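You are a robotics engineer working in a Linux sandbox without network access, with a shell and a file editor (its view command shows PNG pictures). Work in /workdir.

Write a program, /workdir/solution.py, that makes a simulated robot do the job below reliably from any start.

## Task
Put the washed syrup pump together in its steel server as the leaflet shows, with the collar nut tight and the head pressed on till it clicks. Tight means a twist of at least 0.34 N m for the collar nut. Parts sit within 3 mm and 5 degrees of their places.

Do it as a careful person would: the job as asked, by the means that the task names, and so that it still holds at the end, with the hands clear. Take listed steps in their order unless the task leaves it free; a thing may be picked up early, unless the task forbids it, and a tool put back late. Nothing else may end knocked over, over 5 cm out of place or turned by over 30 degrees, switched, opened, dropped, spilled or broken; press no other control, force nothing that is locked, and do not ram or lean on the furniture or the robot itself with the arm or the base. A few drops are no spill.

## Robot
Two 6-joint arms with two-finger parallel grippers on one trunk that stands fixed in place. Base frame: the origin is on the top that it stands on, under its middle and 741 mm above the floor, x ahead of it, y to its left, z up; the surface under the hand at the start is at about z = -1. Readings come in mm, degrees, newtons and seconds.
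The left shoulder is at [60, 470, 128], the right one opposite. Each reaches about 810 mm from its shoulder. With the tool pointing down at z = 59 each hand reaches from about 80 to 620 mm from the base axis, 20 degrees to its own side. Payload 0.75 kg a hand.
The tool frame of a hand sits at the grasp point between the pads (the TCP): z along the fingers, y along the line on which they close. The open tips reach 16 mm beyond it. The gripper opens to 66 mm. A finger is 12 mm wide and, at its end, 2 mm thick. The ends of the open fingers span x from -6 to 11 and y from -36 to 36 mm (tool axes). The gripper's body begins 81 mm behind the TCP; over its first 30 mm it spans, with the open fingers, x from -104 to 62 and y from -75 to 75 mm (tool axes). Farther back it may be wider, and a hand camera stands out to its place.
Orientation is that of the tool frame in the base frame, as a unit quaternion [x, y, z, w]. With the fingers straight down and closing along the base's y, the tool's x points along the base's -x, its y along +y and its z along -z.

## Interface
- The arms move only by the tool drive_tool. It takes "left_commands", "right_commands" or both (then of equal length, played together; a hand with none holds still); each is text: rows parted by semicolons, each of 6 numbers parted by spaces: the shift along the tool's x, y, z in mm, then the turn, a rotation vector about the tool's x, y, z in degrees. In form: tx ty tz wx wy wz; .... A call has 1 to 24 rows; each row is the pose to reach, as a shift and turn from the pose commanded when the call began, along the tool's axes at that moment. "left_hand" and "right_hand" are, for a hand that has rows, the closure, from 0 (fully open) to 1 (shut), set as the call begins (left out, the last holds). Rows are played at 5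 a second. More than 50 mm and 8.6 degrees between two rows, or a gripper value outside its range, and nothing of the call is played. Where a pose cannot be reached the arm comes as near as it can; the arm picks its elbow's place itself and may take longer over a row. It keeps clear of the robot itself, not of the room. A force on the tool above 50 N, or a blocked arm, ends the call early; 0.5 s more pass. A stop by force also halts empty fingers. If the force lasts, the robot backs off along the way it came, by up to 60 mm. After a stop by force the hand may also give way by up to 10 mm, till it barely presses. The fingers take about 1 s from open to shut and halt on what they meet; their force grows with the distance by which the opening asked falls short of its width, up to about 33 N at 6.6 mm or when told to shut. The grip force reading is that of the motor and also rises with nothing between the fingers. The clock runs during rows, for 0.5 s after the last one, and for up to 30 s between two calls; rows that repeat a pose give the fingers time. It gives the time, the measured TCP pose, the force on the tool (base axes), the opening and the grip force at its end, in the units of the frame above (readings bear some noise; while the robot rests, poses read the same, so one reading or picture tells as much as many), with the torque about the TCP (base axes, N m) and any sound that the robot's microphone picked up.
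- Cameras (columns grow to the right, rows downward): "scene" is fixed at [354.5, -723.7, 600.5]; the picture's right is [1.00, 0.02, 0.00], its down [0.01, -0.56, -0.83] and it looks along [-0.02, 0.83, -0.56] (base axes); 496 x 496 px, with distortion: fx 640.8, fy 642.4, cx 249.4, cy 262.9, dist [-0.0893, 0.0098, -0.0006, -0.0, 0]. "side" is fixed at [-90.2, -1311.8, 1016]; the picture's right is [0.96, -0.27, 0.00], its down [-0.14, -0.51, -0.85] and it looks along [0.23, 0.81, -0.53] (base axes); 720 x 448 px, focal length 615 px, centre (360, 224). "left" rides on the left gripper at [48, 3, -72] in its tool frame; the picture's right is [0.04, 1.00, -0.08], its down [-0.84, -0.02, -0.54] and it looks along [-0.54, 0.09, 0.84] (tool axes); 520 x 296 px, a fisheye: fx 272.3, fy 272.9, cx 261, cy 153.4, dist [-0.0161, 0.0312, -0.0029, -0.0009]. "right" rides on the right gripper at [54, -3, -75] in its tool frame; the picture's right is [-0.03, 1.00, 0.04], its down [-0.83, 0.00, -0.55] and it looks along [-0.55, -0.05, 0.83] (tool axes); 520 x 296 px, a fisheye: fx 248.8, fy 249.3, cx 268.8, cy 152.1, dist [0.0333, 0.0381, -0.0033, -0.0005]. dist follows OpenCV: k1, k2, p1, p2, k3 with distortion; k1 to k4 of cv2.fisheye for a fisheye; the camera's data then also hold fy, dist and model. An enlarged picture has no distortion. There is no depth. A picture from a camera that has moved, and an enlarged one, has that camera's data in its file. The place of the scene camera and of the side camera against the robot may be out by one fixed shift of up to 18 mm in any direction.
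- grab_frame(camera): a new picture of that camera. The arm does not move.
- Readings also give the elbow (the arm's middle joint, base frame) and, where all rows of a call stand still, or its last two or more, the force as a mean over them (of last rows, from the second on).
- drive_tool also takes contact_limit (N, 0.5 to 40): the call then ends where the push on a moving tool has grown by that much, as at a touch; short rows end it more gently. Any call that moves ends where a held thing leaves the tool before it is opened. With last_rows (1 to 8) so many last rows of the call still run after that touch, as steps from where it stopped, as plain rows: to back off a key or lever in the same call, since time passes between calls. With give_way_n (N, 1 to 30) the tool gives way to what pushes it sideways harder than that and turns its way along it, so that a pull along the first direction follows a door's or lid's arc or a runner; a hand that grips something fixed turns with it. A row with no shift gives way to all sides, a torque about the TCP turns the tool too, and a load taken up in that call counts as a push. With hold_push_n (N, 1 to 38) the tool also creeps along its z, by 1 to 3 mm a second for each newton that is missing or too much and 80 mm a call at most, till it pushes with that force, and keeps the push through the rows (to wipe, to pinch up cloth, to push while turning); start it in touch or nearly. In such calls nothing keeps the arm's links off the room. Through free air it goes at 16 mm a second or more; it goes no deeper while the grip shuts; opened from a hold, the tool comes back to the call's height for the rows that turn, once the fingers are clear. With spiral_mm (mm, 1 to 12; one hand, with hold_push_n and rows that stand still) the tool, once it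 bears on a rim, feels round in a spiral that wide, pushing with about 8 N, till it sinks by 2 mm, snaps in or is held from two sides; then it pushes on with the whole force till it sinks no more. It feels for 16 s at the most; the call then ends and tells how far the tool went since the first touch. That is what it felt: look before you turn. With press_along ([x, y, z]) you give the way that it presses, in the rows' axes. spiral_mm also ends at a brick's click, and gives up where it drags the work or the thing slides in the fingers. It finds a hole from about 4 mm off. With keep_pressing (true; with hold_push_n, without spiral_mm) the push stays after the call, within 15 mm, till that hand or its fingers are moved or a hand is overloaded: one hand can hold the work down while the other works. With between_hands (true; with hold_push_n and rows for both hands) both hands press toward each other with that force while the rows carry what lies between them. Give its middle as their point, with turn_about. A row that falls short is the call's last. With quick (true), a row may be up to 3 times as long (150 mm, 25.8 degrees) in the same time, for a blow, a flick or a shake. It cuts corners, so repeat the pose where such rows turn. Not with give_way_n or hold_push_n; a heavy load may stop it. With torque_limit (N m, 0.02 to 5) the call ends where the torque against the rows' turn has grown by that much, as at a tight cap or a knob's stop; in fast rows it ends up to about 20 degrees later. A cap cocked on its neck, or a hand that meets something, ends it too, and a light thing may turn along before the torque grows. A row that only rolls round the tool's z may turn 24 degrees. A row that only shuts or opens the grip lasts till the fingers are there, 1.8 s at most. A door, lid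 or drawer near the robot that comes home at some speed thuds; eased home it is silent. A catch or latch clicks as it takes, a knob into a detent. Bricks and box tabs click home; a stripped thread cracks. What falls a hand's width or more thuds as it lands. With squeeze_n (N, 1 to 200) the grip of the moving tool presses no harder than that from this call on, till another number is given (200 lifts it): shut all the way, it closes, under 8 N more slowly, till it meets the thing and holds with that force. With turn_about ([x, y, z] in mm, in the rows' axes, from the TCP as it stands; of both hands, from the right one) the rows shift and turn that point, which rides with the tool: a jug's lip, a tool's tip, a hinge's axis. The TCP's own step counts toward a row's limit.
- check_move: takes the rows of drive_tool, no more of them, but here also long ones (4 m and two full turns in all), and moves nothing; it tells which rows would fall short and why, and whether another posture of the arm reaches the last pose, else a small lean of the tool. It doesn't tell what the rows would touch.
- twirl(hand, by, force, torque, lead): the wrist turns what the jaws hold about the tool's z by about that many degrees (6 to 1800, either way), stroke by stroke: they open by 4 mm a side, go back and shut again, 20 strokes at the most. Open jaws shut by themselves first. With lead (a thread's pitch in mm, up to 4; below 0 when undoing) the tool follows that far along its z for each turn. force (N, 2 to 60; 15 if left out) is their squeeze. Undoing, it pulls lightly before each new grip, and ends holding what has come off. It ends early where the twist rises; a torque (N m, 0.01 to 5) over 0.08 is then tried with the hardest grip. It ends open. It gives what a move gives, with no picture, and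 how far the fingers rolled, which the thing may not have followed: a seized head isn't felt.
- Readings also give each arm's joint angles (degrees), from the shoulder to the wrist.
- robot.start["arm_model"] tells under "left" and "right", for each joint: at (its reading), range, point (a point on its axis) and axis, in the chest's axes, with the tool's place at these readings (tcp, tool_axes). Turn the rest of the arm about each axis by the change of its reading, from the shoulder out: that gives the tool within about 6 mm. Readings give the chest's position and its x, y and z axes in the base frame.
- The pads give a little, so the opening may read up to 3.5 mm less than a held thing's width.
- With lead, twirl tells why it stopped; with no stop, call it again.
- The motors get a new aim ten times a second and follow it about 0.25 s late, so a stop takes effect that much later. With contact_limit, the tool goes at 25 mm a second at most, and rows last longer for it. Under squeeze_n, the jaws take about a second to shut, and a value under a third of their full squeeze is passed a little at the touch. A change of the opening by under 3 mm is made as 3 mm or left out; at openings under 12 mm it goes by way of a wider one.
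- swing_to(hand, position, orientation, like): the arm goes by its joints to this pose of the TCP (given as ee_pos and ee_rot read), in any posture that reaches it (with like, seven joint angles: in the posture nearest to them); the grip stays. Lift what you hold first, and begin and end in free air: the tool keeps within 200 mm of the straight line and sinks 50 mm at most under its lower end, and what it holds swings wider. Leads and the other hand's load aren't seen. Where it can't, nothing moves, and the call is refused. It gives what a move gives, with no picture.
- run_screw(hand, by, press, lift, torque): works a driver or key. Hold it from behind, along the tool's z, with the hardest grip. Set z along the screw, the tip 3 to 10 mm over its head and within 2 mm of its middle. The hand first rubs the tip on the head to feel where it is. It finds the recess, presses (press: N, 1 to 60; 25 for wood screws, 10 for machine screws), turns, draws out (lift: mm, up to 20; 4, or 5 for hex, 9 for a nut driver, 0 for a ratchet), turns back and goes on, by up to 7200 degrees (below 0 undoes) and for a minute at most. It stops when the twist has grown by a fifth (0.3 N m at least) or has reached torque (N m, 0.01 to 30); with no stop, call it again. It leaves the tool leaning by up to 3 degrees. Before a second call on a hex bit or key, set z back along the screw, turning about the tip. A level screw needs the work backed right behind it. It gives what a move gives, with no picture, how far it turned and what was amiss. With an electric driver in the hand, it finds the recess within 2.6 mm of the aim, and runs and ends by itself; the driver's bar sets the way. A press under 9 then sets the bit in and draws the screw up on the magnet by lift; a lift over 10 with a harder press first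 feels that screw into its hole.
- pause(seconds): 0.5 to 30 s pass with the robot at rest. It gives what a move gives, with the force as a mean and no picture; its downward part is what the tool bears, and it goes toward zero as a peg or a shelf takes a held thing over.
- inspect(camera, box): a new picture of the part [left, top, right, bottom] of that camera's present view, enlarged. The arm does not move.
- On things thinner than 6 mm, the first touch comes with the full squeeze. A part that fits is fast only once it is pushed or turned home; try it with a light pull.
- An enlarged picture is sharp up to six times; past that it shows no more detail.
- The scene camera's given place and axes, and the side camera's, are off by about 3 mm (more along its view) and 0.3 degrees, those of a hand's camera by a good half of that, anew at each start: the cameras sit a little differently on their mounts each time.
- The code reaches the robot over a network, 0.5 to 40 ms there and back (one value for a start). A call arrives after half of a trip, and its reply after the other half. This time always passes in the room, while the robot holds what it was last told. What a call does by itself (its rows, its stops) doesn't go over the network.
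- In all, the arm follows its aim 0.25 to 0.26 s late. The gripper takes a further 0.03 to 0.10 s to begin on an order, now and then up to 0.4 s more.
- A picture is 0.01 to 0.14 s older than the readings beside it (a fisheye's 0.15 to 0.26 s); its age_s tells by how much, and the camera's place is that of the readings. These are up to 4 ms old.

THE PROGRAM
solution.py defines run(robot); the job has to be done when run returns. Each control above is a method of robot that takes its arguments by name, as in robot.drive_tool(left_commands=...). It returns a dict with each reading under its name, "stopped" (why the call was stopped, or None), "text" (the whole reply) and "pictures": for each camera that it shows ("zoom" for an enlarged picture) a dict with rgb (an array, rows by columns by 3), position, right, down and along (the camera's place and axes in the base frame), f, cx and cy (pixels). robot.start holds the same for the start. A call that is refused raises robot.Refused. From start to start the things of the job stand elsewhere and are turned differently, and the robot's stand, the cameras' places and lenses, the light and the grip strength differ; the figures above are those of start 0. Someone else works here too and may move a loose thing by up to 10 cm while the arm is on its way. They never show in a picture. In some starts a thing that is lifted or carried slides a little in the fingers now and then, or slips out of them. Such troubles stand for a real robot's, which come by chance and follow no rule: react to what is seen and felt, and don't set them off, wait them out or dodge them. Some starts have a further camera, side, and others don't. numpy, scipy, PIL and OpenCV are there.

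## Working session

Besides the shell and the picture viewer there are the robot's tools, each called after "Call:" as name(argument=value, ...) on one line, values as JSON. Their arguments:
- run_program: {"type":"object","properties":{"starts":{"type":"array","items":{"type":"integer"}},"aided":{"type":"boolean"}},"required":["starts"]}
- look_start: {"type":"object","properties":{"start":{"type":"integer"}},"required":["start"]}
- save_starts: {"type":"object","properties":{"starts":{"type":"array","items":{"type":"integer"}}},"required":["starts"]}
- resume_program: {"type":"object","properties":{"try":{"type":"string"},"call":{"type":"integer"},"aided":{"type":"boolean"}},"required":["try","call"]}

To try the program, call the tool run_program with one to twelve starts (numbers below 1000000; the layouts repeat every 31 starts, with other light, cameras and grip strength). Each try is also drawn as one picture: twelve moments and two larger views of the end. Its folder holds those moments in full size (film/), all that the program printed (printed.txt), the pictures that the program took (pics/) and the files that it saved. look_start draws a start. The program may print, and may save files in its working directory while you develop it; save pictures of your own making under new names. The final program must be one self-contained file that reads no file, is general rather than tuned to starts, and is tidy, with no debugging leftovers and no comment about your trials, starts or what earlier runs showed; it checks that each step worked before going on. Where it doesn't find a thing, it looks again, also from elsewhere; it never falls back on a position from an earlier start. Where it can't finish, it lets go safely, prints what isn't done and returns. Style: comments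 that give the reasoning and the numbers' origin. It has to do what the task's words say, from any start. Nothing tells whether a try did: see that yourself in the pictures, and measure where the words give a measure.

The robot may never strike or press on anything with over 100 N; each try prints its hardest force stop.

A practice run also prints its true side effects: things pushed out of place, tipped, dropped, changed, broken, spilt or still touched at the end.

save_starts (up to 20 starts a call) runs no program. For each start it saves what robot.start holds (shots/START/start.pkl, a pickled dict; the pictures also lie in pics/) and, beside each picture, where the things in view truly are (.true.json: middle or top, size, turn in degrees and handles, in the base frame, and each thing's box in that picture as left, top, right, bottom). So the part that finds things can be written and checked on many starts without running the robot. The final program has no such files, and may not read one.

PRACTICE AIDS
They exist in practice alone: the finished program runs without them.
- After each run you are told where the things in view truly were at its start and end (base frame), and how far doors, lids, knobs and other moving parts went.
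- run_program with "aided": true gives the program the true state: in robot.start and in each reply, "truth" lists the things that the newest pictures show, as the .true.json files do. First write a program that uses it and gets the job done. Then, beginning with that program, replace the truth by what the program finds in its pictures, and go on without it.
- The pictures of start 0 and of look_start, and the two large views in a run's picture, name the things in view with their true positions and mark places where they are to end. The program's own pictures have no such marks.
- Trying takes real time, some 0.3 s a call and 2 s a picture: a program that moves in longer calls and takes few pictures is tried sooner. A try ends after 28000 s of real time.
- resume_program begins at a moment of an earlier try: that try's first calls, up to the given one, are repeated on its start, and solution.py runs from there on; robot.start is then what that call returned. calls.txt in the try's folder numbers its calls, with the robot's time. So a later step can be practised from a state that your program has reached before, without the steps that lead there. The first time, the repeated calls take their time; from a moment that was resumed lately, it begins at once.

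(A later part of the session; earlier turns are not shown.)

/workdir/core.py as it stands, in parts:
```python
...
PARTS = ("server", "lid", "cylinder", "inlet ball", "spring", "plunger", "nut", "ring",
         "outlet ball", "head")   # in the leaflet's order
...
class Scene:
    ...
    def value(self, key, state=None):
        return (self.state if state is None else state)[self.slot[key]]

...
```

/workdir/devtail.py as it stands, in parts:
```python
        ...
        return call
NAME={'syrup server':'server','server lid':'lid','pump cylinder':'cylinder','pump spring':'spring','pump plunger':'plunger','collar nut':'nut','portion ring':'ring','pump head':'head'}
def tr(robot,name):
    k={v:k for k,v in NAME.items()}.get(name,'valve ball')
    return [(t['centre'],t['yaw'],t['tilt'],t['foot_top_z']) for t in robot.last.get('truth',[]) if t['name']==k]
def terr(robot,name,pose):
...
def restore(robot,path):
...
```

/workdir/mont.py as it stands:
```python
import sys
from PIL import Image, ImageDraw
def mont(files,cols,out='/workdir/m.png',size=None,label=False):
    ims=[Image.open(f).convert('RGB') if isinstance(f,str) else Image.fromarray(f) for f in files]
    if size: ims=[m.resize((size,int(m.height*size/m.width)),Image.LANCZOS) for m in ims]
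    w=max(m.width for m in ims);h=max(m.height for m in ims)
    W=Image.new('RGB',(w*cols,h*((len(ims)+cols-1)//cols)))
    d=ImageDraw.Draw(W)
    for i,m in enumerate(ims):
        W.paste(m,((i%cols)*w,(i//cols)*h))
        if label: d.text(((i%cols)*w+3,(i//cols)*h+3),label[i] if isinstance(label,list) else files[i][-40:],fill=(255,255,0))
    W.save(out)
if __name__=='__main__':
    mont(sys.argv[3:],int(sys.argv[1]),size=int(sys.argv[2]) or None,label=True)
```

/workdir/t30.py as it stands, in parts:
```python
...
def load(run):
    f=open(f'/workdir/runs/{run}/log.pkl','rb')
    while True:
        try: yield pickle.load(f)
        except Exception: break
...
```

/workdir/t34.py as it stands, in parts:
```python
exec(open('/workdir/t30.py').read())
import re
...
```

```bash
cd /workdir; awk '/CK inletball/,0' runs/033_start37/dev.txt | cut -c1-170 | head -70
```

```text
CK inletball call 213
#213 direct inlet ball ['right', -39.0, 5] 
  #218 r inl:66/64/0.9
  #220 r inl:78/64/0.8
  #222 r inl:78/64/1.0
  #232 r inl:73/60/0.8
#232 take inlet ball right open 11.2 lean/twist [ 6.1 39.2] mid [ 2.61 -0.   11.91] 
#232 fetch inlet ball  
  #236 r inl:97/59/0.3
  #237 r hea:89/178/0.8 cyl:42/146/1.2! lid:71/90/4.9
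  #238 r cyl:39/142/2.1! lid:30/60/1.2! inl:95/59/0.2
#238 check_mouth raised Lost('the server is not where it was')
#238 enter raised Lost('the server is not where it was')
#238 seat raised Lost('the server is not where it was')
TROUBLE inlet ball the server is not where it was
  #244 confirm scene server 1 score 0.64 err 6 share 0.74 n 154 sur 1.2 True
#244 find server True 
#244 fetch inlet ball  
  #247 r inl:97/59/0.1
  #248 r hea:88/177/0.7 cyl:30/145/1.5! lid:68/92/3.7
  #249 r cyl:37/139/2.5! lid:34/62/1.0! inl:85/59/0.2
#249 check_mouth raised Lost('the server is not where it was')
#249 enter raised Lost('the server is not where it was')
#249 seat raised Lost('the server is not where it was')
TROUBLE inlet ball the server is not where it was
  #255 confirm scene server 1 score 0.65 err 6 share 0.77 n 153 sur 0.9 True
#255 find server True 
#255 fetch inlet ball  
  #258 r inl:97/59/0.0
  #259 r hea:89/176/1.1 cyl:33/150/1.5! lid:76/93/3.5
  #260 r cyl:35/146/1.8! lid:27/64/0.8! inl:88/59/0.0
#260 check_mouth raised Lost('the server is not where it was')
#260 enter raised Lost('the server is not where it was')
#260 seat raised Lost('the server is not where it was')
TROUBLE inlet ball the server is not where it was
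  #266 confirm scene server 1 score 0.60 err 199 share 0.17 n 163 sur 0.2 False
  #267 confirm scene server 1 score 0.56 err 345 share 0.10 n 163 sur 0.9 False
  #268 confirm scene server 1 score 0.56 err 404 share 0.16 n 163 sur 1.0 False
  #275 confirm scene server 1 score 0.69 err 6 share 0.93 n 154 sur 0.9 True
#275 find server True 
#275 fetch inlet ball  
  #279 r inl:95/59/0.1
  #280 r hea:88/177/0.5 cyl:42/146/1.8! lid:67/90/4.2
  #281 r cyl:36/140/2.2! lid:27/60/0.9! inl:92/59/0.2
#281 check_mouth raised Lost('the server is not where it was')
#281 enter raised Lost('the server is not where it was')
#281 seat raised Lost('the server is not where it was')
TROUBLE inlet ball the server is not where it was
  #287 confirm scene server 1 score 0.62 err 199 share 0.18 n 163 sur 0.2 False
  #288 confirm scene server 1 score 0.58 err 11 share 0.82 n 152 sur 3.8 True
#288 find server True 
#288 fetch inlet ball  
  #291 r inl:93/59/0.0
  #292 r hea:88/178/0.8 cyl:38/148/1.4! lid:73/93/2.1
  #293 r cyl:39/145/2.0! lid:35/63/2.0! inl:95/59/0.1
#293 check_mouth raised Lost('the server is not where it was')
#293 enter raised Lost('the server is not where it was')
#293 seat raised Lost('the server is not where it was')
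TROUBLE inlet ball the server is not where it was
  #299 confirm scene server 1 score 0.65 err 6 share 0.78 n 152 sur 0.6 True
#299 find server True 
#299 fetch inlet ball  
  #302 r inl:93/59/0.0
  #303 r hea:88/178/1.0 cyl:32/150/1.5! lid:72/93/3.5
  #304 r cyl:38/144/2.2! lid:25/64/1.0! inl:86/59/0.0
#304 check_mouth raised Lost('the server is not where it was')
#304 enter raised Lost('the server is not where it was')
#304 seat raised Lost('the server is not where it was')
TROUBLE inlet ball the server is not where it was
  #310 confirm scene server 1 score 0.65 err 6 share 0.75 n 152 sur 0.6 True
```

```bash
cd /workdir && awk '/CK ring/,0' runs/033_start41/dev.txt | cut -c1-170 | head -150
```

```text
CK ring call 559
#559 direct ring ['right', -73.0, 38] 
  #564 r rin:95/113/0.8
  #566 r rin:3/121/0.5!
#566 take raised Lost('the ring is not where it was')
#566 fetch raised Lost('the ring is not where it was')
TROUBLE None the ring is not where it was
  #572 confirm right ring 1 score 0.83 err 6 share 0.96 n 121 sur 0.5 True
#572 find ring True 
#572 make_room ring  
#572 direct ring ['right', -80.0, 38] cpu21
  #577 r rin:96/112/1.0
  #579 r rin:88/121/0.5
  #581 r rin:86/121/0.6
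  #591 r rin:96/95/0.4
#591 take ring right open 27.8 lean/twist [39.2 79.7] mid [ 3.2  -0.   12.23] 
#591 fetch ring  cpu26
  #595 r rin:95/95/0.1
  #596 r rin:86/94/0.6 plu:80/74/0.7 lid:0/0/0.0!
  #597 r rin:94/94/0.5 plu:91/86/1.5
#597 check_mouth ring off [ 9.03 -0.58 18.16] tilt 0.6 
  #600 r rin:95/94/0.2 plu:84/51/0.7
#600 check_mouth ring off [-0.38  0.45  4.79] tilt 0.2 
  #609 r rin:95/94/0.3 plu:90/30/0.5
#609 check_mouth ring off [-0.08  0.54  1.78] tilt 1.4 
  #618 r rin:93/95/0.3 plu:93/29/0.5
#618 check_mouth ring off [-0.56  1.21  1.49] tilt 1.2 
  #627 r rin:96/95/0.3 plu:76/46/2.8
#627 check_mouth ring off [ 0.5  -0.44  4.17] tilt 1.6 
#636 press firm False miss [ 0.41 -0.81  0.26 -0.26 -0.11 -0.37] F [-2.3, -2.3, -1.3] 
  #637 r rin:95/95/0.1 plu:100/22/0.5
#637 check_mouth ring off [-0.53 -0.86 -4.73] tilt 0.3 
#637 enter ring  
#649 press firm False miss [ 0.92  0.04 -0.53 -0.15  0.03 -0.05] F [-0.3, -0.5, 2.4] 
#652 seat ring  
  #653 r plu:78/76/1.2
  #654 r plu:78/80/1.7 rin:81/32/0.5
  #658 r ser:99/102/1.9 nut:98/104/0.8 rin:88/93/2.4 plu:85/89/0.7 lid:92/78/2.0 cyl:0/0/0.0!
#658 overview  
  #659 r rin:82/93/0.7 nut:83/82/1.0
#659 measure ring z 22.6 off [0.72 0.8 ] tilt 0.1 yaw 20.3 
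#659 check_seat ring z 22.4 off [0. 0.] tilt 0.0 yaw 0.0 seated True TRUE [([389.0, -123.0, 139.0], 122.0, 0, [132.0, 146.0])] 
CK outletball call 659
#659 direct outlet ball None 
#659 direct outlet ball ['right', 74.0, 0] 
#659 spot_for left outlet ball [[200.0, 24.0, -2.0], -148.0] 
#659 relay outlet ball ['left', -80.0, 38] 
  #667 l out:0/0/0.0!
#667 take raised Lost('the outlet ball is not where it was')
#667 fetch raised Lost('the outlet ball is not where it was')
TROUBLE None the outlet ball is not where it was
  #673 confirm left outlet_ball 1 score 0.61 err 316 share 0.23 n 64 sur 0.3 False
  #674 confirm left outlet_ball 1 score 0.55 err 264 share 0.17 n 64 sur 1.0 False
  #676 confirm scene outlet_ball 1 score 0.94 err 7 share 0.81 n 64 sur 0.1 True
#676 find outlet ball True 
#676 direct outlet ball None 
#676 direct outlet ball ['right', 74.0, 0] 
#676 spot_for left outlet ball [[200.0, 24.0, -3.0], -148.0] 
#676 relay outlet ball ['left', -80.0, 38] 
#680 take raised Lost('the outlet ball is not where it was')
#680 fetch raised Lost('the outlet ball is not where it was')
TROUBLE None the outlet ball is not where it was
  #686 confirm left outlet_ball 1 score 0.58 err 324 share 0.23 n 64 sur 1.2 False
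  #687 confirm left outlet_ball 1 score 0.57 err 311 share 0.23 n 64 sur 2.0 False
  #689 confirm scene outlet_ball 1 score 0.94 err 7 share 0.81 n 64 sur 0.1 True
#689 find outlet ball True 
#689 direct outlet ball None 
#689 direct outlet ball ['right', 74.0, 0] 
#689 spot_for left outlet ball [[200.0, 24.0, -3.0], -148.0] 
#689 relay outlet ball ['left', -80.0, 38] 
  #694 l out:0/0/0.0!
#694 take raised Lost('the outlet ball is not where it was')
#694 fetch raised Lost('the outlet ball is not where it was')
TROUBLE None the outlet ball is not where it was
  #700 confirm left outlet_ball 1 score 0.61 err 323 share 0.28 n 64 sur 0.9 False
  #701 confirm left outlet_ball 1 score 0.59 err 311 share 0.17 n 64 sur 1.1 False
  #702 confirm left outlet_ball 1 score 0.57 err 298 share 0.17 n 64 sur 2.9 False
  #703 confirm left outlet_ball 1 score 0.55 err 307 share 0.23 n 64 sur 2.5 False
  #705 confirm scene outlet_ball 1 score 0.94 err 7 share 0.81 n 64 sur 0.1 True
#705 find outlet ball True 
#705 direct outlet ball None 
#705 direct outlet ball ['right', 74.0, 0] 
#705 spot_for left outlet ball [[200.0, 24.0, -3.0], -148.0] 
#705 relay outlet ball ['left', -80.0, 38] 
#709 take raised Lost('the outlet ball is not where it was')
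#709 fetch raised Lost('the outlet ball is not where it was')
TROUBLE None the outlet ball is not where it was
  #715 confirm left outlet_ball 1 score 0.62 err 321 share 0.28 n 64 sur 0.4 False
  #716 confirm left outlet_ball 1 score 0.59 err 300 share 0.17 n 64 sur 3.0 False
  #717 confirm left outlet_ball 1 score 0.58 err 307 share 0.28 n 64 sur 2.0 False
  #719 confirm scene outlet_ball 1 score 0.94 err 7 share 0.81 n 64 sur 0.1 True
#719 find outlet ball True 
#719 direct outlet ball None 
#719 direct outlet ball ['right', 74.0, 0] 
#719 spot_for left outlet ball [[200.0, 24.0, -3.0], -148.0] 
#719 relay outlet ball ['left', -80.0, 38] 
#723 take raised Lost('the outlet ball is not where it was')
#723 fetch raised Lost('the outlet ball is not where it was')
TROUBLE None the outlet ball is not where it was
  #729 confirm left outlet_ball 1 score 0.62 err 316 share 0.27 n 64 sur 0.8 False
  #730 confirm left outlet_ball 1 score 0.59 err 311 share 0.17 n 64 sur 1.6 False
  #732 confirm scene outlet_ball 1 score 0.93 err 7 share 0.84 n 64 sur 0.1 True
#732 find outlet ball True 
#732 direct outlet ball None 
#732 direct outlet ball ['right', 74.0, 0] 
#732 spot_for left outlet ball [[200.0, 24.0, -3.0], -148.0] 
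#732 relay outlet ball ['left', -80.0, 38] 
#736 take raised Lost('the outlet ball is not where it was')
#736 fetch raised Lost('the outlet ball is not where it was')
TROUBLE None the outlet ball is not where it was
  #742 confirm left outlet_ball 1 score 0.64 err 316 share 0.23 n 64 sur 0.8 False
  #743 confirm left outlet_ball 1 score 0.57 err 337 share 0.00 n 0 sur 0.0 False
  #744 confirm left outlet_ball 1 score 0.55 err 311 share 0.16 n 64 sur 1.3 False
  #746 confirm scene outlet_ball 1 score 0.95 err 7 share 0.83 n 64 sur 0.1 True
#746 find outlet ball True 
#746 direct outlet ball None 
#746 direct outlet ball ['right', 74.0, 0] 
#746 spot_for left outlet ball [[200.0, 24.0, -3.0], -148.0] 
#746 relay outlet ball ['left', -80.0, 38] 
#750 take raised Lost('the outlet ball is not where it was')
#750 fetch raised Lost('the outlet ball is not where it was')
TROUBLE None the outlet ball is not where it was
  #756 confirm left outlet_ball 1 score 0.65 err 321 share 0.28 n 64 sur 0.2 False
  #758 confirm scene outlet_ball 1 score 0.95 err 7 share 0.84 n 64 sur 0.1 True
#758 find outlet ball True 
#758 direct outlet ball None 
#758 direct outlet ball ['right', 74.0, 0] 
#758 spot_for left outlet ball [[200.0, 24.0, -2.0], -148.0] 
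#758 relay outlet ball ['left', -80.0, 38] 
#762 take raised Lost('the outlet ball is not where it was')
#762 fetch raised Lost('the outlet ball is not where it was')
```

```bash
cd /workdir && awk '/CK lid/,/CK inletball/' runs/033_start37/dev.txt | cut -c1-190 | tail -48; python3 mont.py 3 520 runs/033_start37/v0212.jpg runs/033_start37/v0213.jpg runs/033_start37/v0237.jpg runs/033_start37/v0238.jpg runs/033_start41/v0667.jpg runs/033_start41/v0566.jpg
```

```text
  #106 r lid:88/250/1.1
  #116 r lid:88/237/0.3
#116 take lid right open 42.0 lean/twist [  10.  -109.7] mid [4.15 0.05 8.36] 
#116 fetch lid  cpu34
  #120 r lid:78/237/0.6 ser:74/115/1.4
  #121 r lid:70/224/0.7 ser:61/115/1.2
  #122 r lid:75/210/0.7 ser:89/114/1.9
  #126 r lid:72/224/1.0 hea:91/94/0.7
#126 check_mouth lid off [0.21 0.15 6.18] tilt 0.2 
  #135 r lid:71/224/0.5 hea:90/91/1.1
#135 check_mouth lid off [ 0.27 -0.44  3.14] tilt 0.5 
#140 press firm False miss [-0.04 -0.08 -2.83  0.25 -0.24  0.01] F [0.8, 0.5, 4.8] 
  #141 r lid:70/224/0.7 hea:89/62/1.2 ser:100/41/2.2
#141 check_mouth lid off [ 0.56  0.57 -8.29] tilt 0.7 
#141 enter lid  
#143 press firm True miss [ 0.33  0.54  3.39  0.67 -0.51  0.16] F [-3.3, -2.9, 17.1] 
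#147 seat lid  
  #148 r lid:54/236/1.4 hea:86/175/1.2 ser:100/50/2.1
  #149 r lid:63/250/2.3 ser:100/65/2.8
#149 measure lid z 90.6 off [0.46 0.77] tilt 1.2 yaw 0.7 
#149 check_seat lid z 90.7 off [0. 0.] tilt 0.0 yaw 0.0 seated True TRUE [([417.0, -203.0, 98.0], -78.0, 0, [83.0, 113.0])] 
CK cylinder call 149
#149 direct cylinder ['right', 48.0, 15] 
  #154 r cyl:85/213/2.7
  #156 r cyl:93/214/0.7
  #158 r cyl:81/214/1.4
  #168 r cyl:89/205/0.5
#168 take cylinder right open 41.4 lean/twist [ 15.1 -48. ] mid [2.97 0.04 9.46] 
#168 fetch cylinder  
  #172 r lid:73/206/1.2 cyl:86/205/0.2
  #173 r lid:62/219/4.2 cyl:75/205/1.9 hea:86/180/2.6 plu:67/76/0.9
  #174 r lid:67/234/4.8 cyl:82/205/0.5 ser:97/70/2.2
#174 check_mouth cylinder off [-15.24 -46.24  22.35] tilt 0.6 
  #178 r cyl:91/205/1.2 lid:84/167/2.9 ser:53/45/1.2
#178 check_mouth cylinder off [ 0.65 -0.6   2.58] tilt 0.3 
  #184 r cyl:92/205/0.4 lid:83/165/1.6 ser:53/43/1.2
#184 check_mouth cylinder off [ 0.19 -0.08  3.64] tilt 0.4 
#185 press firm False miss [ 0.02  0.38  0.07  0.17  0.13 -0.1 ] F [-0.1, -1.2, 1.6] 
  #186 r cyl:91/201/0.3 lid:78/165/1.7 ser:56/48/3.3
#186 check_mouth cylinder off [ 0.47  0.58 -5.03] tilt 0.3 
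#186 enter cylinder  
#208 press firm False miss [ 0.03  0.16 -0.41  0.19  0.02 -0.13] F [0.4, 1.9, 2.3] 
#211 seat cylinder  
  #212 r hea:85/178/1.0 cyl:37/140/1.0! lid:79/119/3.2 ser:98/56/2.8
  #213 r cyl:77/137/0.8 lid:79/75/0.5
#213 measure cylinder z -63.8 off [0.23 0.58] tilt 0.3 yaw -23.5 
#213 check_seat cylinder z -62.2 off [0. 0.] tilt 0.0 yaw 0.0 seated True TRUE [([416.0, -204.0, 72.0], -118.0, 0, [23.0, 122.0])] 
CK inletball call 213
```

View /workdir/m.png

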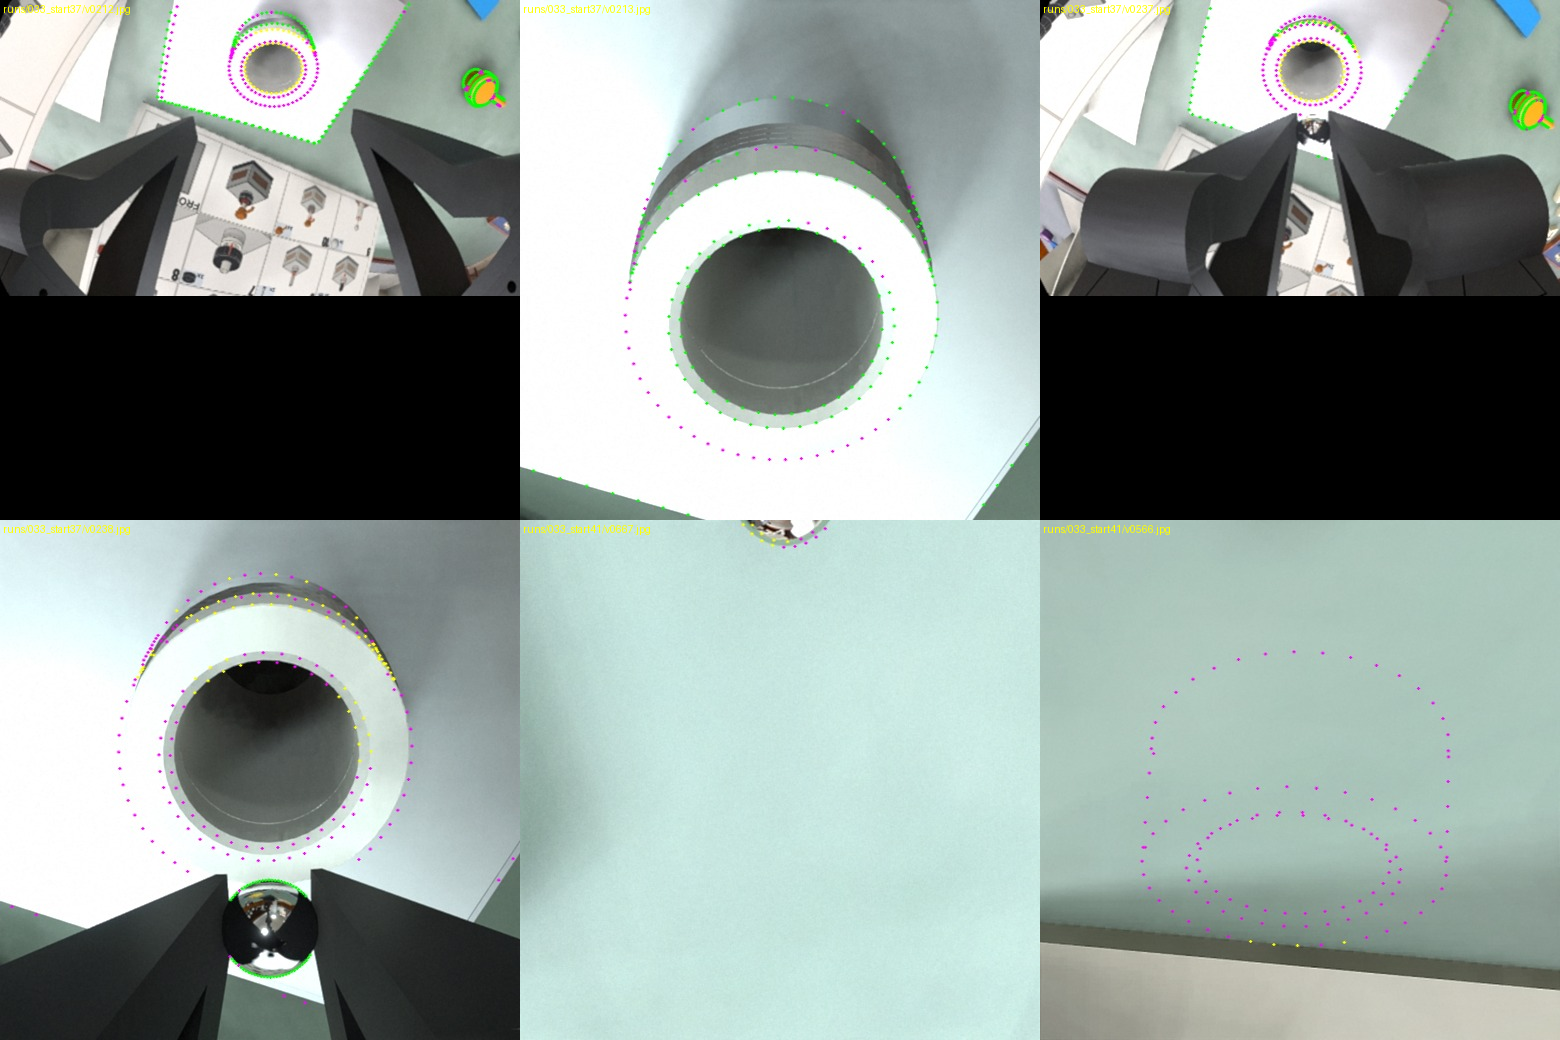

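```bash
cd /workdir && cat t30.py rp.py; cat src/p2_shapes.py | sed -n 1,230p
```

```text
import sys,os,glob
os.makedirs('/tmp/mock',exist_ok=True);os.chdir('/tmp/mock')
exec(''.join(open(f).read() for f in sorted(glob.glob('/workdir/src/p*.py')))+open('/workdir/devtail.py').read())
class Z: n=0
ROBOT[0]=Z
def load(run):
    f=open(f'/workdir/runs/{run}/log.pkl','rb')
    while True:
        try: yield pickle.load(f)
        except Exception: break
def dec(p): return p if p['rgb'].ndim==3 else dict(p,rgb=cv2.imdecode(p['rgb'],cv2.IMREAD_COLOR))
def survey_views(run):
    job=restore(None,run+'/ck_lid.pkl');n=int([l for l in open(f'/workdir/runs/{run}/dev.txt') if l.startswith('CK lid')][0].split()[-1]);V=[]
    for i,(name,kw,r) in zip(range(n+1),load(run)):
        if 'left_ee_pos' in r: last=r
        if name=='grab_frame':
            c=kw['camera'];V.append(View(job.scene,Picture(c,dec(r['pictures'][c]),joints_for(c,read_pose(last,c)) if c in HANDS else None),job.eyes.table_tones[c]))
    return job,V
"""replay a logged run through the filter, up to a call"""
from dv import *
def pic_of(L,i):
    name,kw,r=L[i];cam=kw['camera']
    return Picture(cam,dec(r['pictures'].get('zoom') or r['pictures'][cam]))
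def start_of(L):
    s=dict(L[0][2]);s['pictures']={k:dec(p) for k,p in s['pictures'].items()};return s
def state_at(L,i):
    j=i
    while 'left_ee_pos' not in L[j][2]: j-=1
    return L[j][2]


# ---------------------------------------------------------------------------------------------
# Shapes. Sizes were measured in enlarged pictures; the whole pump shares one scale factor,
# which the filter finds anew. A part's origin is the middle of its foot, z its axis.
# ---------------------------------------------------------------------------------------------

class Shape:
    """What a part looks like and what room it takes.

    rings (radius, z), squares (half width, z) and lines (polylines) are its sharp edges.
    rods (start, end, radius) are round walls, whose outline depends on the eye.
    tubes (inner radius, outer radius, bottom, top) and boxes (the same in half widths) are solid.
    """

    SPACING = 2.5   # between edge samples
    ROUGH = 0.12    # how far the true edges may lie from these
    SKIN = 0.3      # solids shrink by this, so that they do not hide their own edges
    SURE = 0.6      # share of the outline that has to show: the part gives 0.7 up, others under 0.45

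    def __init__(self, rings=(), squares=(), lines=(), rods=(), tubes=(), boxes=(), period=0):
        self.rods = [(np.array(a, float), np.array(b, float), r) for a, b, r in rods]
        self.tubes, self.boxes = tubes, boxes
        self.period = period   # the turn about z that leaves its looks unchanged; 0: any
        self.height = max(solid[3] for solid in (*tubes, *boxes))
        self.curves = []
        for radius, z in rings:
            points = circle(radius, z, max(28, int(2 * np.pi * radius / self.SPACING)))
            self.curves.append((points, unit(np.cross(UP, points))))
        sides = [[rot_z(a) @ (w, -w, z), rot_z(a) @ (w, w, z)]
                 for w, z in squares for a in range(0, 360, 90)]
        for line in (*sides, *lines):
            pieces = [self.along(a, b) for a, b in itertools.pairwise(np.array(line, float))]
            self.curves.append(tuple(np.vstack(column) for column in zip(*pieces)))
        self.skin = self.outer_points()
        self.radius = norm(self.skin[:, :2], axis=1).max()
        self.girth = max(solid[1] for solid in (*tubes, *boxes))   # the same without corners and spout

    def along(self, start, end):
        count = int(np.clip(norm(end - start) / self.SPACING, 1, 22))
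        points = start + (np.arange(count)[:, None] + 0.5) / count * (end - start)
        return points, np.tile(unit(end - start), (count, 1))

    def outer_points(self):
        points = [circle(r, z, 16) for _, r, low, high in self.tubes
                  for z in np.linspace(low, high, int((high - low) / 12) + 2)]
        for _, w, low, high in self.boxes:
            for z, angle in itertools.product((low, high), range(0, 360, 90)):
                points.append(np.linspace((w, -w, z), (w, w, z), 9) @ rot_z(angle).T)
        points += [np.linspace(a, b, 6) + (0, 0, dz) for a, b, r in self.slanted_rods() for dz in (-r, r)]
        return np.vstack(points)

    def slanted_rods(self):
        return [rod for rod in self.rods if norm((rod[1] - rod[0])[:2]) > 0]

    def outlines(self, eye):
        for start, end, radius in self.rods:
            axis = unit(end - start)
            toward = eye - start - axis * (axis @ (eye - start))
            cosine = radius / max(norm(toward), 1e-6)
            if cosine < 0.9:
                for side in (1, -1):
                    out = cosine * unit(toward) + side * np.sqrt(1 - cosine ** 2) * np.cross(axis, unit(toward))
                    yield self.along(start + radius * out, end + radius * out)

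    def edges(self, eye):
        """Points, tangents and curve numbers of the edges that an eye (in its frame) can see."""
        curves = [*self.curves, *self.outlines(eye)]
        points, tangents = (np.vstack(column) for column in zip(*curves))
        numbers = np.concatenate([np.full(len(c[0]), k) for k, c in enumerate(curves)])
        seen = ~self.hides(eye, points, self.SKIN)
        return points[seen], tangents[seen], numbers[seen]

    def hides(self, eye, points, shrink):
        """Whether the line from each point to the eye passes through the solids."""
        ray = eye - points
        ray[abs(ray) < 1e-6] = 1e-6
        hidden = np.zeros(len(points), bool)
        for square, solids in ((False, self.tubes), (True, self.boxes)):
            for inner, outer, low, high in solids:
                ends = (np.array([[low + shrink], [high - shrink]]) - points[:, 2]) / ray[:, 2]
                enter, leave = np.clip(ends.min(0), 0, 1), np.clip(ends.max(0), 0, 1)
                farthest = np.maximum(*(norm((points + t[:, None] * ray)[:, :2], np.inf if square else 2, 1)
                                        for t in (enter, leave)))
                if square:
                    walls = ((outer - shrink) * np.array([[[-1]], [[1]]]) - points[:, :2]) / ray[:, :2]
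                    crosses = np.maximum(enter, walls.min(0).max(1)) < np.minimum(leave, walls.max(0).min(1))
                else:
                    nearest = np.clip(-(points * ray)[:, :2].sum(1) / (ray[:, :2] ** 2).sum(1), enter, leave)
                    crosses = norm((points + nearest[:, None] * ray)[:, :2], axis=1) < outer - shrink
                hidden |= (enter < leave) & crosses & (farthest > inner + shrink)
        for start, end, radius in self.slanted_rods():
            for bead in np.linspace(start, end, 8):
                share = np.clip(((bead - points) * ray).sum(1) / (ray * ray).sum(1), 0, 1)
                hidden |= norm(points + share[:, None] * ray - bead, axis=1) < radius - shrink
        return hidden

    def distance(self, points):
        """Distance from points to the part, with its bores taken as filled."""
        gaps = []
        for order, solids in ((2, self.tubes), (np.inf, self.boxes)):
            radial = norm(points[:, :2], order, 1)
            for _, outer, low, high in solids:
                side, end = radial - outer, np.maximum(low - points[:, 2], points[:, 2] - high)
                gaps.append(np.where((side > 0) & (end > 0), np.hypot(side, end), np.maximum(side, end)))
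        for start, end, radius in self.slanted_rods():
            share = np.clip((points - start) @ (end - start) / norm(end - start) ** 2, 0, 1)
            gaps.append(norm(points - start - share[:, None] * (end - start), axis=1) - radius)
        return np.min(gaps, axis=0)


class Ball(Shape):
    """A mirror ball. On the table its rim is faint, but the horizon in it is plain to see."""

    def __init__(self, radius, on_table):
        super().__init__(tubes=[(0, radius, 0, 2 * radius)])
        self.on_table = on_table

    def edges(self, eye):
        middle = self.radius * UP
        view = unit(eye - middle)
        across = unit(np.cross(view, (0.31, 0.95, 0.02)))
        ring = circle(1, 0, 32 if self.on_table else 96)
        sine = self.radius / norm(eye - middle)
        rim = sine * view + np.sqrt(1 - sine ** 2) * (ring[:, :1] * across + ring[:, 1:2] * np.cross(view, across))
        curves = [rim, unit(view + ring)] if self.on_table else [rim]
        tangents = [unit(np.roll(curve, -1, 0) - np.roll(curve, 1, 0)) for curve in curves]
        return middle + self.radius * np.vstack(curves), np.vstack(tangents), np.arange(len(curves)).repeat(len(ring))


class Coil(Shape):
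    """A right-handed spring whose ends lie flat. Its edges are the two sides of its wire."""

    ROUGH = 0.3   # the wire is faceted, and its underside mirrors the table
    SURE = 0.47

    def __init__(self, radius, wire, height, turns, flat):
        super().__init__(tubes=[(radius - wire, radius + wire, 0, height)], period=360)
        wound = (np.arange(16 * turns) + 0.5) / 16
        self.wire = wire
        self.path = np.c_[radius * np.cos(2 * np.pi * wound), radius * np.sin(2 * np.pi * wound),
                          np.interp(wound, [flat, turns - flat], [wire + 0.5, height - wire - 0.5])]

    def edges(self, eye):
        tangents = unit(np.gradient(self.path, axis=0))
        side = self.wire * unit(np.cross(tangents, eye - self.path))
        quarters = np.arange(2 * len(side)) * 4 // (2 * len(side))
        return np.vstack([self.path + side, self.path - side]), np.vstack([tangents] * 2), quarters


def wall(radius, low, high):
    return (0, 0, low), (0, 0, high), radius


SERVER_CORNERS = [[(x, y, 20), (x, y, 97.8)] for x in (-60.6, 60.6) for y in (-60.6, 60.6)]
SHAPES = {
    "server": Shape(
        squares=[(60.6, 97.8), (48.3, 97.8), (47.0, 96.1)], lines=SERVER_CORNERS,
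        boxes=[(47.0, 60.6, 0, 96.1), (48.3, 60.6, 90, 97.8)], period=90),
    "closed": Shape(   # the server under its lid, for finding it again
        squares=[(60.6, 97.8), (57.6, 100.6)], lines=SERVER_CORNERS, boxes=[(0, 60.6, 0, 97.8)], period=90),
    "lid": Shape(
        squares=[(57.6, 10.0)], rings=[(21.55, 29.7), (19.3, 29.7), (18.0, 28.4), (21.7, 10.1)],
        rods=[wall(21.75, 10.5, 28)], tubes=[(18.0, 21.6, 0, 28.4), (19.3, 21.55, 20, 29.7)],
        boxes=[(15, 57.6, 7, 10.0), (15, 46.3, 0, 8)], period=90),
    "cylinder": Shape(
        rings=[(21.5, 99.8), (15.6, 99.8), (14.1, 98.4), (21.5, 91.2), (17.65, 0)],
        rods=[wall(17.65, 1, 90), wall(21.5, 91.2, 99.8)],
        tubes=[(14.1, 17.65, 0, 95), (14.1, 21.5, 91.2, 98.4), (15.6, 21.5, 95, 99.8)]),
    "ball": Ball(6.35, on_table=True), "lifted ball": Ball(6.35, on_table=False),
    "spring": Coil(11.25, 0.95, 43.0, turns=7, flat=0.65),
    "plunger": Shape(
        rings=[(8.3, 101.5), (7.3, 101.5), (13.8, 11.9), (13.75, 0.5), (13.8, 4.7), (13.8, 7.2)],
        rods=[wall(8.9, 13, 57), wall(8.9, 57, 100.5), wall(13.8, 1, 11.9)],
        tubes=[(7.3, 8.9, 10, 100.6), (7.3, 8.3, 90, 101.5), (0, 13.8, 0, 11.9)]),
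    "nut": Shape(
        rings=[(27.2, 22.4), (9.4, 22.4), (27.25, 0)], rods=[wall(27.5, 0, 22.4)],
        tubes=[(9.4, 27.2, 0, 22.4)]),
    "ring": Shape(
        rings=[(14.6, 13.6), (10.3, 13.6), (9.3, 12.65), (14.6, 0)], rods=[wall(14.6, 0, 13.6)],
        tubes=[(9.3, 14.6, 0, 12.65), (10.3, 14.6, 9, 13.6)]),
    # The spout points along the head's x.
    "head": Shape(
        rings=[(18.55, 29.3), (22.5, 25.4), (22.5, 17.5), (15.65, 0)],
        rods=[wall(22.5, 17.5, 25.4), wall(15.65, 0, 14), ((23, 0, 20.5), (56, 0, 20.5), 4.85),
              ((62.8, 0, 16), (66.9, 0, 7), 4.85)],
        tubes=[(0, 15.65, 0, 18), (0, 22.5, 17.5, 25.4), (0, 18.55, 20, 29.3)], period=360),
}

# The gripper in tool axes, measured in pictures from the side. A finger is a wedge; each row
# is one cut through it: z, x from and to, and y from and to beyond half the opening.
FINGER = np.array([(16.5, -1.4, 8.7, 0.0, 1.2), (-31, -17.9, 21.0, 4.4, 22.0),
                   (-47, -24.0, 30.0, 6.5, 26.0), (-70, -24.0, 30.0, 8.0, 27.0)])
# The three edges of a fingertip that stand out against the table in the hand's own camera.
FINGER_OUTLINE = np.array([[(-1.4, -0.1, 16.5), (-11.2, 2.55, -11.5)], [(-1.4, -0.1, 16.5), (8.7, -0.1, 16.5)],
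                           [(8.7, 0.8, 16.5), (14.05, 13.95, -11.5)]])
PAD_X = 3.5        # the middle of the fingertips
TIP_Z = FINGER[0, 0]
FULL_OPENING = 66.0
# Rail, hand camera, the bracket opposite to it and the wrist, by their opposite corners.
GRIPPER_BLOCKS = [((-18, -74, -96), (22, 74, -70)), ((20, -13, -95), (67, 13, -66)),
                  ((-112, -26, -142), (-30, 26, -96)), ((-36, -30, -200), (22, 30, -96))]


def finger_corners(opening, side):
    """Corners of each cut through one finger, in order round the cut."""
    return np.array([[(x, side * (opening / 2 + y), z) for x, y in ((x0, y0), (x1, y0), (x1, y1), (x0, y1))]
                     for z, x0, x1, y0, y1 in FINGER])


def fingers_hide(eye, points, opening, margin=0.8):
    """Whether the line from each point to the eye (in tool axes) passes through a finger."""
    hidden = np.zeros(len(points), bool)
    for side in (1, -1):
        for low, high in itertools.pairwise(finger_corners(opening, side)):
            planes = ConvexHull(np.vstack([low, high]), qhull_options="QJ").equations
            outside = points @ planes[:, :3].T + planes[:, 3] - margin
            rate = (eye - points) @ planes[:, :3].T
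            crossing = -outside / np.where(abs(rate) < 1e-9, 1e-9, rate)
            enter = np.where(rate < 0, crossing, 0).max(axis=1)
            leave = np.where(rate >= 0, crossing, 1).min(axis=1)
            hidden |= np.maximum(enter, 0) < np.minimum(leave, 1)
    return hidden


def finger_edges(opening):
    """The fingertips' outline, like Shape.edges."""
    ends = np.vstack([(FINGER_OUTLINE + (0, opening / 2, 0)) * (1, side, 1) for side in (1, -1)])
    points = np.vstack([np.linspace(a, b, 18)[1:-1] for a, b in ends])
    return points, unit(ends[:, 1] - ends[:, 0]).repeat(16, axis=0), np.arange(len(ends)).repeat(16)
```

```bash
cd /workdir && cat > t35.py <<'E'
exec(open('/workdir/t30.py').read())
for run in sys.argv[1:]:
    print(run)
    st=next(load(run))[2]
    print(' true',[(t['name'][:12],t['size'],t['foot_top_z']) for t in st.get('truth',[]) if t['name'] in('syrup server','pump plunger')])
    for n in PARTS[1:]:
        try: job=restore(None,f"{run}/ck_{n.replace(' ','')}.pkl")
        except IndexError: break
        s=job.scene;sd=np.sqrt(s.spread.diagonal())
        print(f" {n[:8]:8} scale {s.scale:.4f}+-{sd[0]:.4f} table {s.table:.1f}",*[f"{h[0]} mnt {s.value((h,'mount'))} j {s.value((h,'joints'))}" for h in ('right',)])
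E
python3 t35.py 033_start37 033_start40 033_start41
```

```text
033_start37
 true [('syrup server', [120.0, 120.0, 97.0], [-6.0, 91.0]), ('pump plunger', [27.0, 27.0, 101.0], [-6.0, 95.0])]
 lid      scale 0.9975+-0.0039 table -7.9 r mnt [ 1.41 -0.07 -1.32 -0.07 -0.28  0.01] j [-0.75  0.72 -0.36  2.62 -1.66  4.78]
 cylinder scale 0.9956+-0.0016 table -8.1 r mnt [ 1.29 -0.09 -1.39 -0.08 -0.17  0.01] j [-0.91  0.75 -0.32  2.87 -1.38  4.62]
 inlet ba scale 0.9932+-0.0014 table -7.9 r mnt [ 1.22  0.03 -1.41 -0.01 -0.12  0.04] j [-0.77  0.47 -0.1   2.82 -1.27  4.7 ]
033_start40
 true [('syrup server', [117.0, 117.0, 94.0], [-6.0, 88.0]), ('pump plunger', [26.0, 26.0, 98.0], [-6.0, 92.0])]
 lid      scale 0.9562+-0.0039 table -2.1 r mnt [ 0.5  -0.02  2.87  0.04 -0.19  0.22] j [-0.15 -0.58 -0.27  0.5   0.52 -4.05]
 cylinder scale 0.9616+-0.0022 table -5.9 r mnt [ 0.48  0.05  2.86  0.08 -0.17  0.24] j [-0.64 -0.11 -0.09  0.98 -0.27 -4.3 ]
 inlet ba scale 0.9608+-0.0020 table -5.5 r mnt [ 0.38  0.04  2.8   0.07 -0.09  0.23] j [-0.61 -0.06 -0.42  0.97 -0.25 -4.3 ]
 spring   scale 0.9614+-0.0016 table -5.8 r mnt [ 0.4   0.08  2.81  0.1  -0.1   0.24] j [-0.6   0.07 -0.6   0.9  -0.22 -4.32]
 plunger  scale 0.9618+-0.0014 table -6.0 r mnt [ 0.39  0.07  2.81  0.09 -0.1   0.24] j [-0.62  0.12 -0.56  0.9  -0.22 -4.33]
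 nut      scale 0.9625+-0.0013 table -6.5 r mnt [ 0.37  0.1   2.79  0.1  -0.08  0.25] j [-0.67  0.28 -0.85  0.89 -0.22 -4.37]
 ring     scale 0.9625+-0.0011 table -6.2 r mnt [ 0.29  0.09  2.74  0.1  -0.02  0.25] j [-0.77  0.31 -0.78  0.83 -0.19 -4.44]
 outlet b scale 0.9629+-0.0010 table -6.2 r mnt [ 0.27  0.09  2.72  0.1  -0.    0.25] j [-0.76  0.38 -0.59  0.83 -0.13 -4.43]
 head     scale 0.9628+-0.0010 table -6.2 r mnt [ 0.29  0.06  2.71  0.09 -0.01  0.24] j [-0.76  0.45 -0.65  0.83 -0.15 -4.42]
033_start41
 true [('syrup server', [121.0, 121.0, 98.0], [-1.0, 97.0]), ('pump plunger', [27.0, 27.0, 102.0], [-1.0, 101.0])]
 lid      scale 1.0016+-0.0037 table -4.8 r mnt [-0.75 -0.57  0.74  0.15 -0.13  0.03] j [ 0.51 -0.46  0.84 -4.51  0.08 -1.25]
 cylinder scale 0.9998+-0.0021 table -3.3 r mnt [-0.72 -0.53  0.75  0.18 -0.16  0.04] j [ 0.65 -0.46  0.31 -4.67  0.5  -1.08]
 inlet ba scale 0.9995+-0.0017 table -3.1 r mnt [-0.75 -0.49  0.73  0.19 -0.13  0.05] j [ 0.68 -0.46  0.17 -4.64  0.53 -1.05]
 spring   scale 1.0001+-0.0014 table -3.3 r mnt [-0.73 -0.49  0.72  0.19 -0.15  0.05] j [ 0.71 -0.42  0.01 -4.63  0.6  -1.04]
 plunger  scale 0.9999+-0.0013 table -2.9 r mnt [-0.73 -0.49  0.72  0.2  -0.15  0.05] j [ 0.68 -0.41  0.01 -4.62  0.59 -1.04]
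 nut      scale 1.0000+-0.0012 table -2.9 r mnt [-0.75 -0.5   0.71  0.19 -0.13  0.04] j [ 0.69 -0.44 -0.19 -4.66  0.63 -1.04]
 ring     scale 0.9995+-0.0011 table -2.4 r mnt [-0.8  -0.46  0.67  0.21 -0.08  0.05] j [ 0.68 -0.44 -0.14 -4.63  0.71 -1.04]
 outlet b scale 0.9997+-0.0010 table -2.5 r mnt [-0.79 -0.48  0.68  0.2  -0.09  0.05] j [ 0.67 -0.42 -0.17 -4.65  0.7  -1.03]
```

```bash
cd /workdir && python3 mont.py 3 520 runs/033_start37/v0149.jpg runs/033_start37/v0173.jpg runs/033_start37/v0174.jpg runs/033_start37/v0178.jpg runs/033_start37/v0122.jpg runs/033_start37/v0106.jpg
```

```text
(no output)
```

View /workdir/m.png

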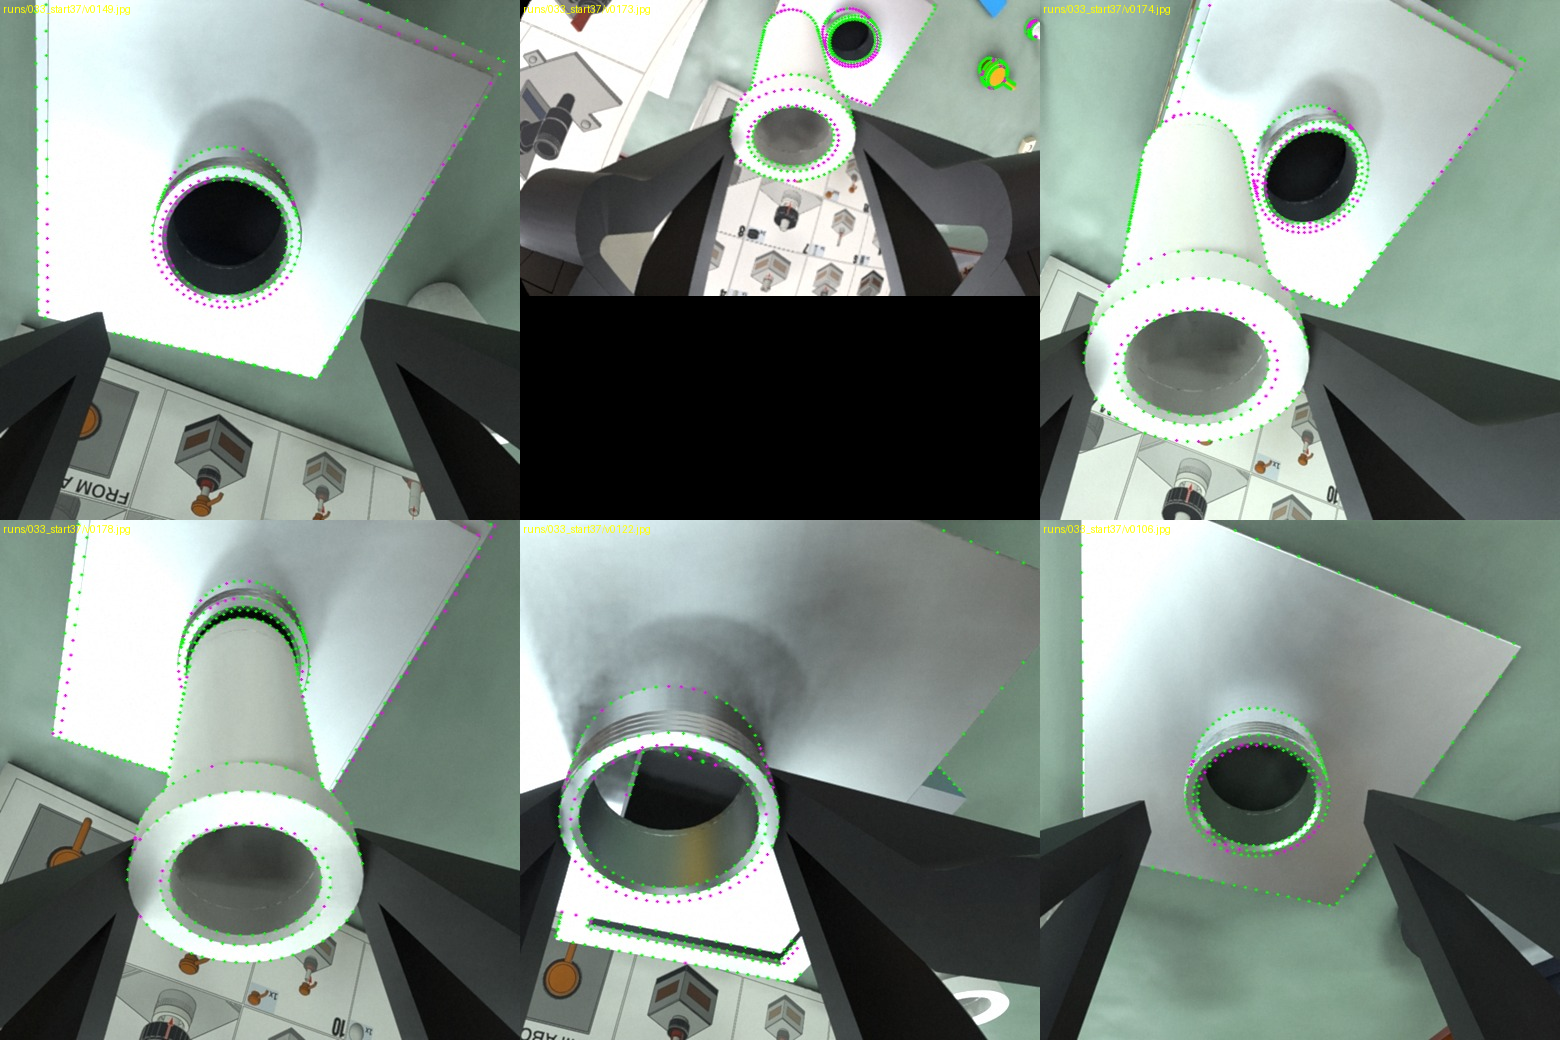

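```bash
cd /workdir && grep -B6 -A8 TROUBLE runs/033_start40/dev.txt | cut -c1-170; echo ======; grep -B14 -A22 'TROUBLE None the right' runs/033_start44/dev.txt | cut -c1-170; grep cpu runs/033_start44/dev.txt | cut -c1-100
```

```text
  #239 r inl:93/59/0.3
  #240 r cyl:44/142/1.2! lid:84/70/4.7
  #241 r cyl:33/156/0.9! lid:51/71/2.3 inl:69/59/0.4
#241 check_mouth raised Lost('the server is not where it was')
#241 enter raised Lost('the server is not where it was')
#241 seat raised Lost('the server is not where it was')
TROUBLE inlet ball the server is not where it was
  #247 confirm scene server 1 score 0.66 err 630 share 0.13 n 164 sur 1.6 False
  #248 confirm scene server 1 score 0.66 err 778 share 0.20 n 160 sur 3.4 False
  #249 confirm scene server 1 score 0.60 err 281 share 0.22 n 163 sur 4.2 False
  #250 confirm scene server 1 score 0.58 err 6 share 0.64 n 135 sur 1.4 True
#250 find server True 
#250 fetch inlet ball  
  #253 r inl:88/59/0.1
  #254 r cyl:45/154/2.4 lid:76/79/4.9
--
  #460 r nut:83/137/0.4 lid:65/74/3.4 cyl:46/39/0.2 plu:0/0/0.0!
#460 check_mouth nut off [-0.67 -0.38 27.17] tilt 0.5 
  #462 r nut:82/137/0.3 lid:46/65/0.5 plu:30/30/1.3!
#462 check_mouth raised Lost('the server is not where it was')
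#462 enter raised Lost('the server is not where it was')
#462 seat raised Lost('the server is not where it was')
TROUBLE nut the server is not where it was
  #467 confirm right server 1 score 0.58 err 547 share 0.07 n 27 sur 1.7 False
  #469 confirm scene server 1 score 0.66 err 630 share 0.15 n 100 sur 1.3 False
  #470 confirm scene server 1 score 0.66 err 773 share 0.18 n 62 sur 3.1 False
  #471 confirm scene server 1 score 0.59 err 304 share 0.51 n 37 sur 1.0 False
  #472 confirm scene server 1 score 0.59 err 157 share 0.23 n 83 sur 1.8 False
  #478 confirm scene server 1 score 0.71 err 6 share 0.95 n 132 sur 1.0 True
#478 find server True 
#478 fetch nut  
======
#632 seat nut  
  #633 r plu:79/78/0.6
  #637 r ser:99/126/1.6 nut:91/127/1.0 plu:87/100/1.0 lid:67/93/2.7 cyl:0/0/0.0!
#637 overview  
  #638 r nut:78/127/0.9
#638 measure nut z 19.3 off [-0.08 -0.64] tilt 0.2 yaw -44.2 
#638 check_seat nut z 19.2 off [0. 0.] tilt 0.0 yaw 0.0 seated True TRUE [([420.0, 59.0, 112.0], -180.0, 0, [101.0, 123.0])] 
CK ring call 638
#638 direct ring ['right', -55.0, 38] 
  #643 r rin:90/109/0.4
  #645 r rin:90/121/0.7
  #647 r rin:91/121/0.9
#651 take raised Bump('the right hand met something')
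#651 fetch raised Bump('the right hand met something')
TROUBLE None the right hand met something
  #659 confirm scene server 1 score 0.70 err 5 share 0.93 n 155 sur 0.6 True
#659 find server True 
#659 direct ring ['right', -85.0, 38] 
  #664 r rin:92/105/1.3
  #666 r rin:93/121/0.6
  #668 r rin:91/121/0.8
  #675 r rin:95/101/0.3
#675 take ring right open 27.6 lean/twist [37.6 85.2] mid [ 4.64  0.02 11.45] 
#675 fetch ring  
  #679 r rin:94/101/0.1
  #680 r rin:94/100/0.9 plu:78/73/0.7 lid:95/21/1.5
  #681 r rin:96/100/0.4 plu:88/85/2.5
#681 check_mouth ring off [12.26  2.29 19.34] tilt 0.7 
  #684 r rin:94/100/0.2 plu:85/40/0.8
#684 check_mouth ring off [-1.26 -0.03  4.69] tilt 0.2 
  #687 r rin:94/100/0.2 plu:100/31/0.7
#687 check_mouth ring off [-0.34  0.22  3.16] tilt 0.5 
#688 press firm False miss [ 0.05  0.33 -3.01 -0.37  0.18 -0.08] F [0.6, 1.6, 2.3] 
  #689 r rin:95/100/0.1 plu:85/40/1.6
#689 check_mouth ring off [ 0.02 -0.24 -8.39] tilt 0.4 
#689 enter ring  
#700 press firm False miss [ 0.81 -0.02  0.1   0.02 -0.04 -0.29] F [1.6, 3.0, 1.7] 
#53 server_shift [ 0. 60.  0.] cpu325
#69 server_shift None cpu14
#69 drag_server  cpu14
#84 fetch lid  cpu22
#254 fetch inlet ball  cpu12
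#730 fetch outlet ball  cpu8
```

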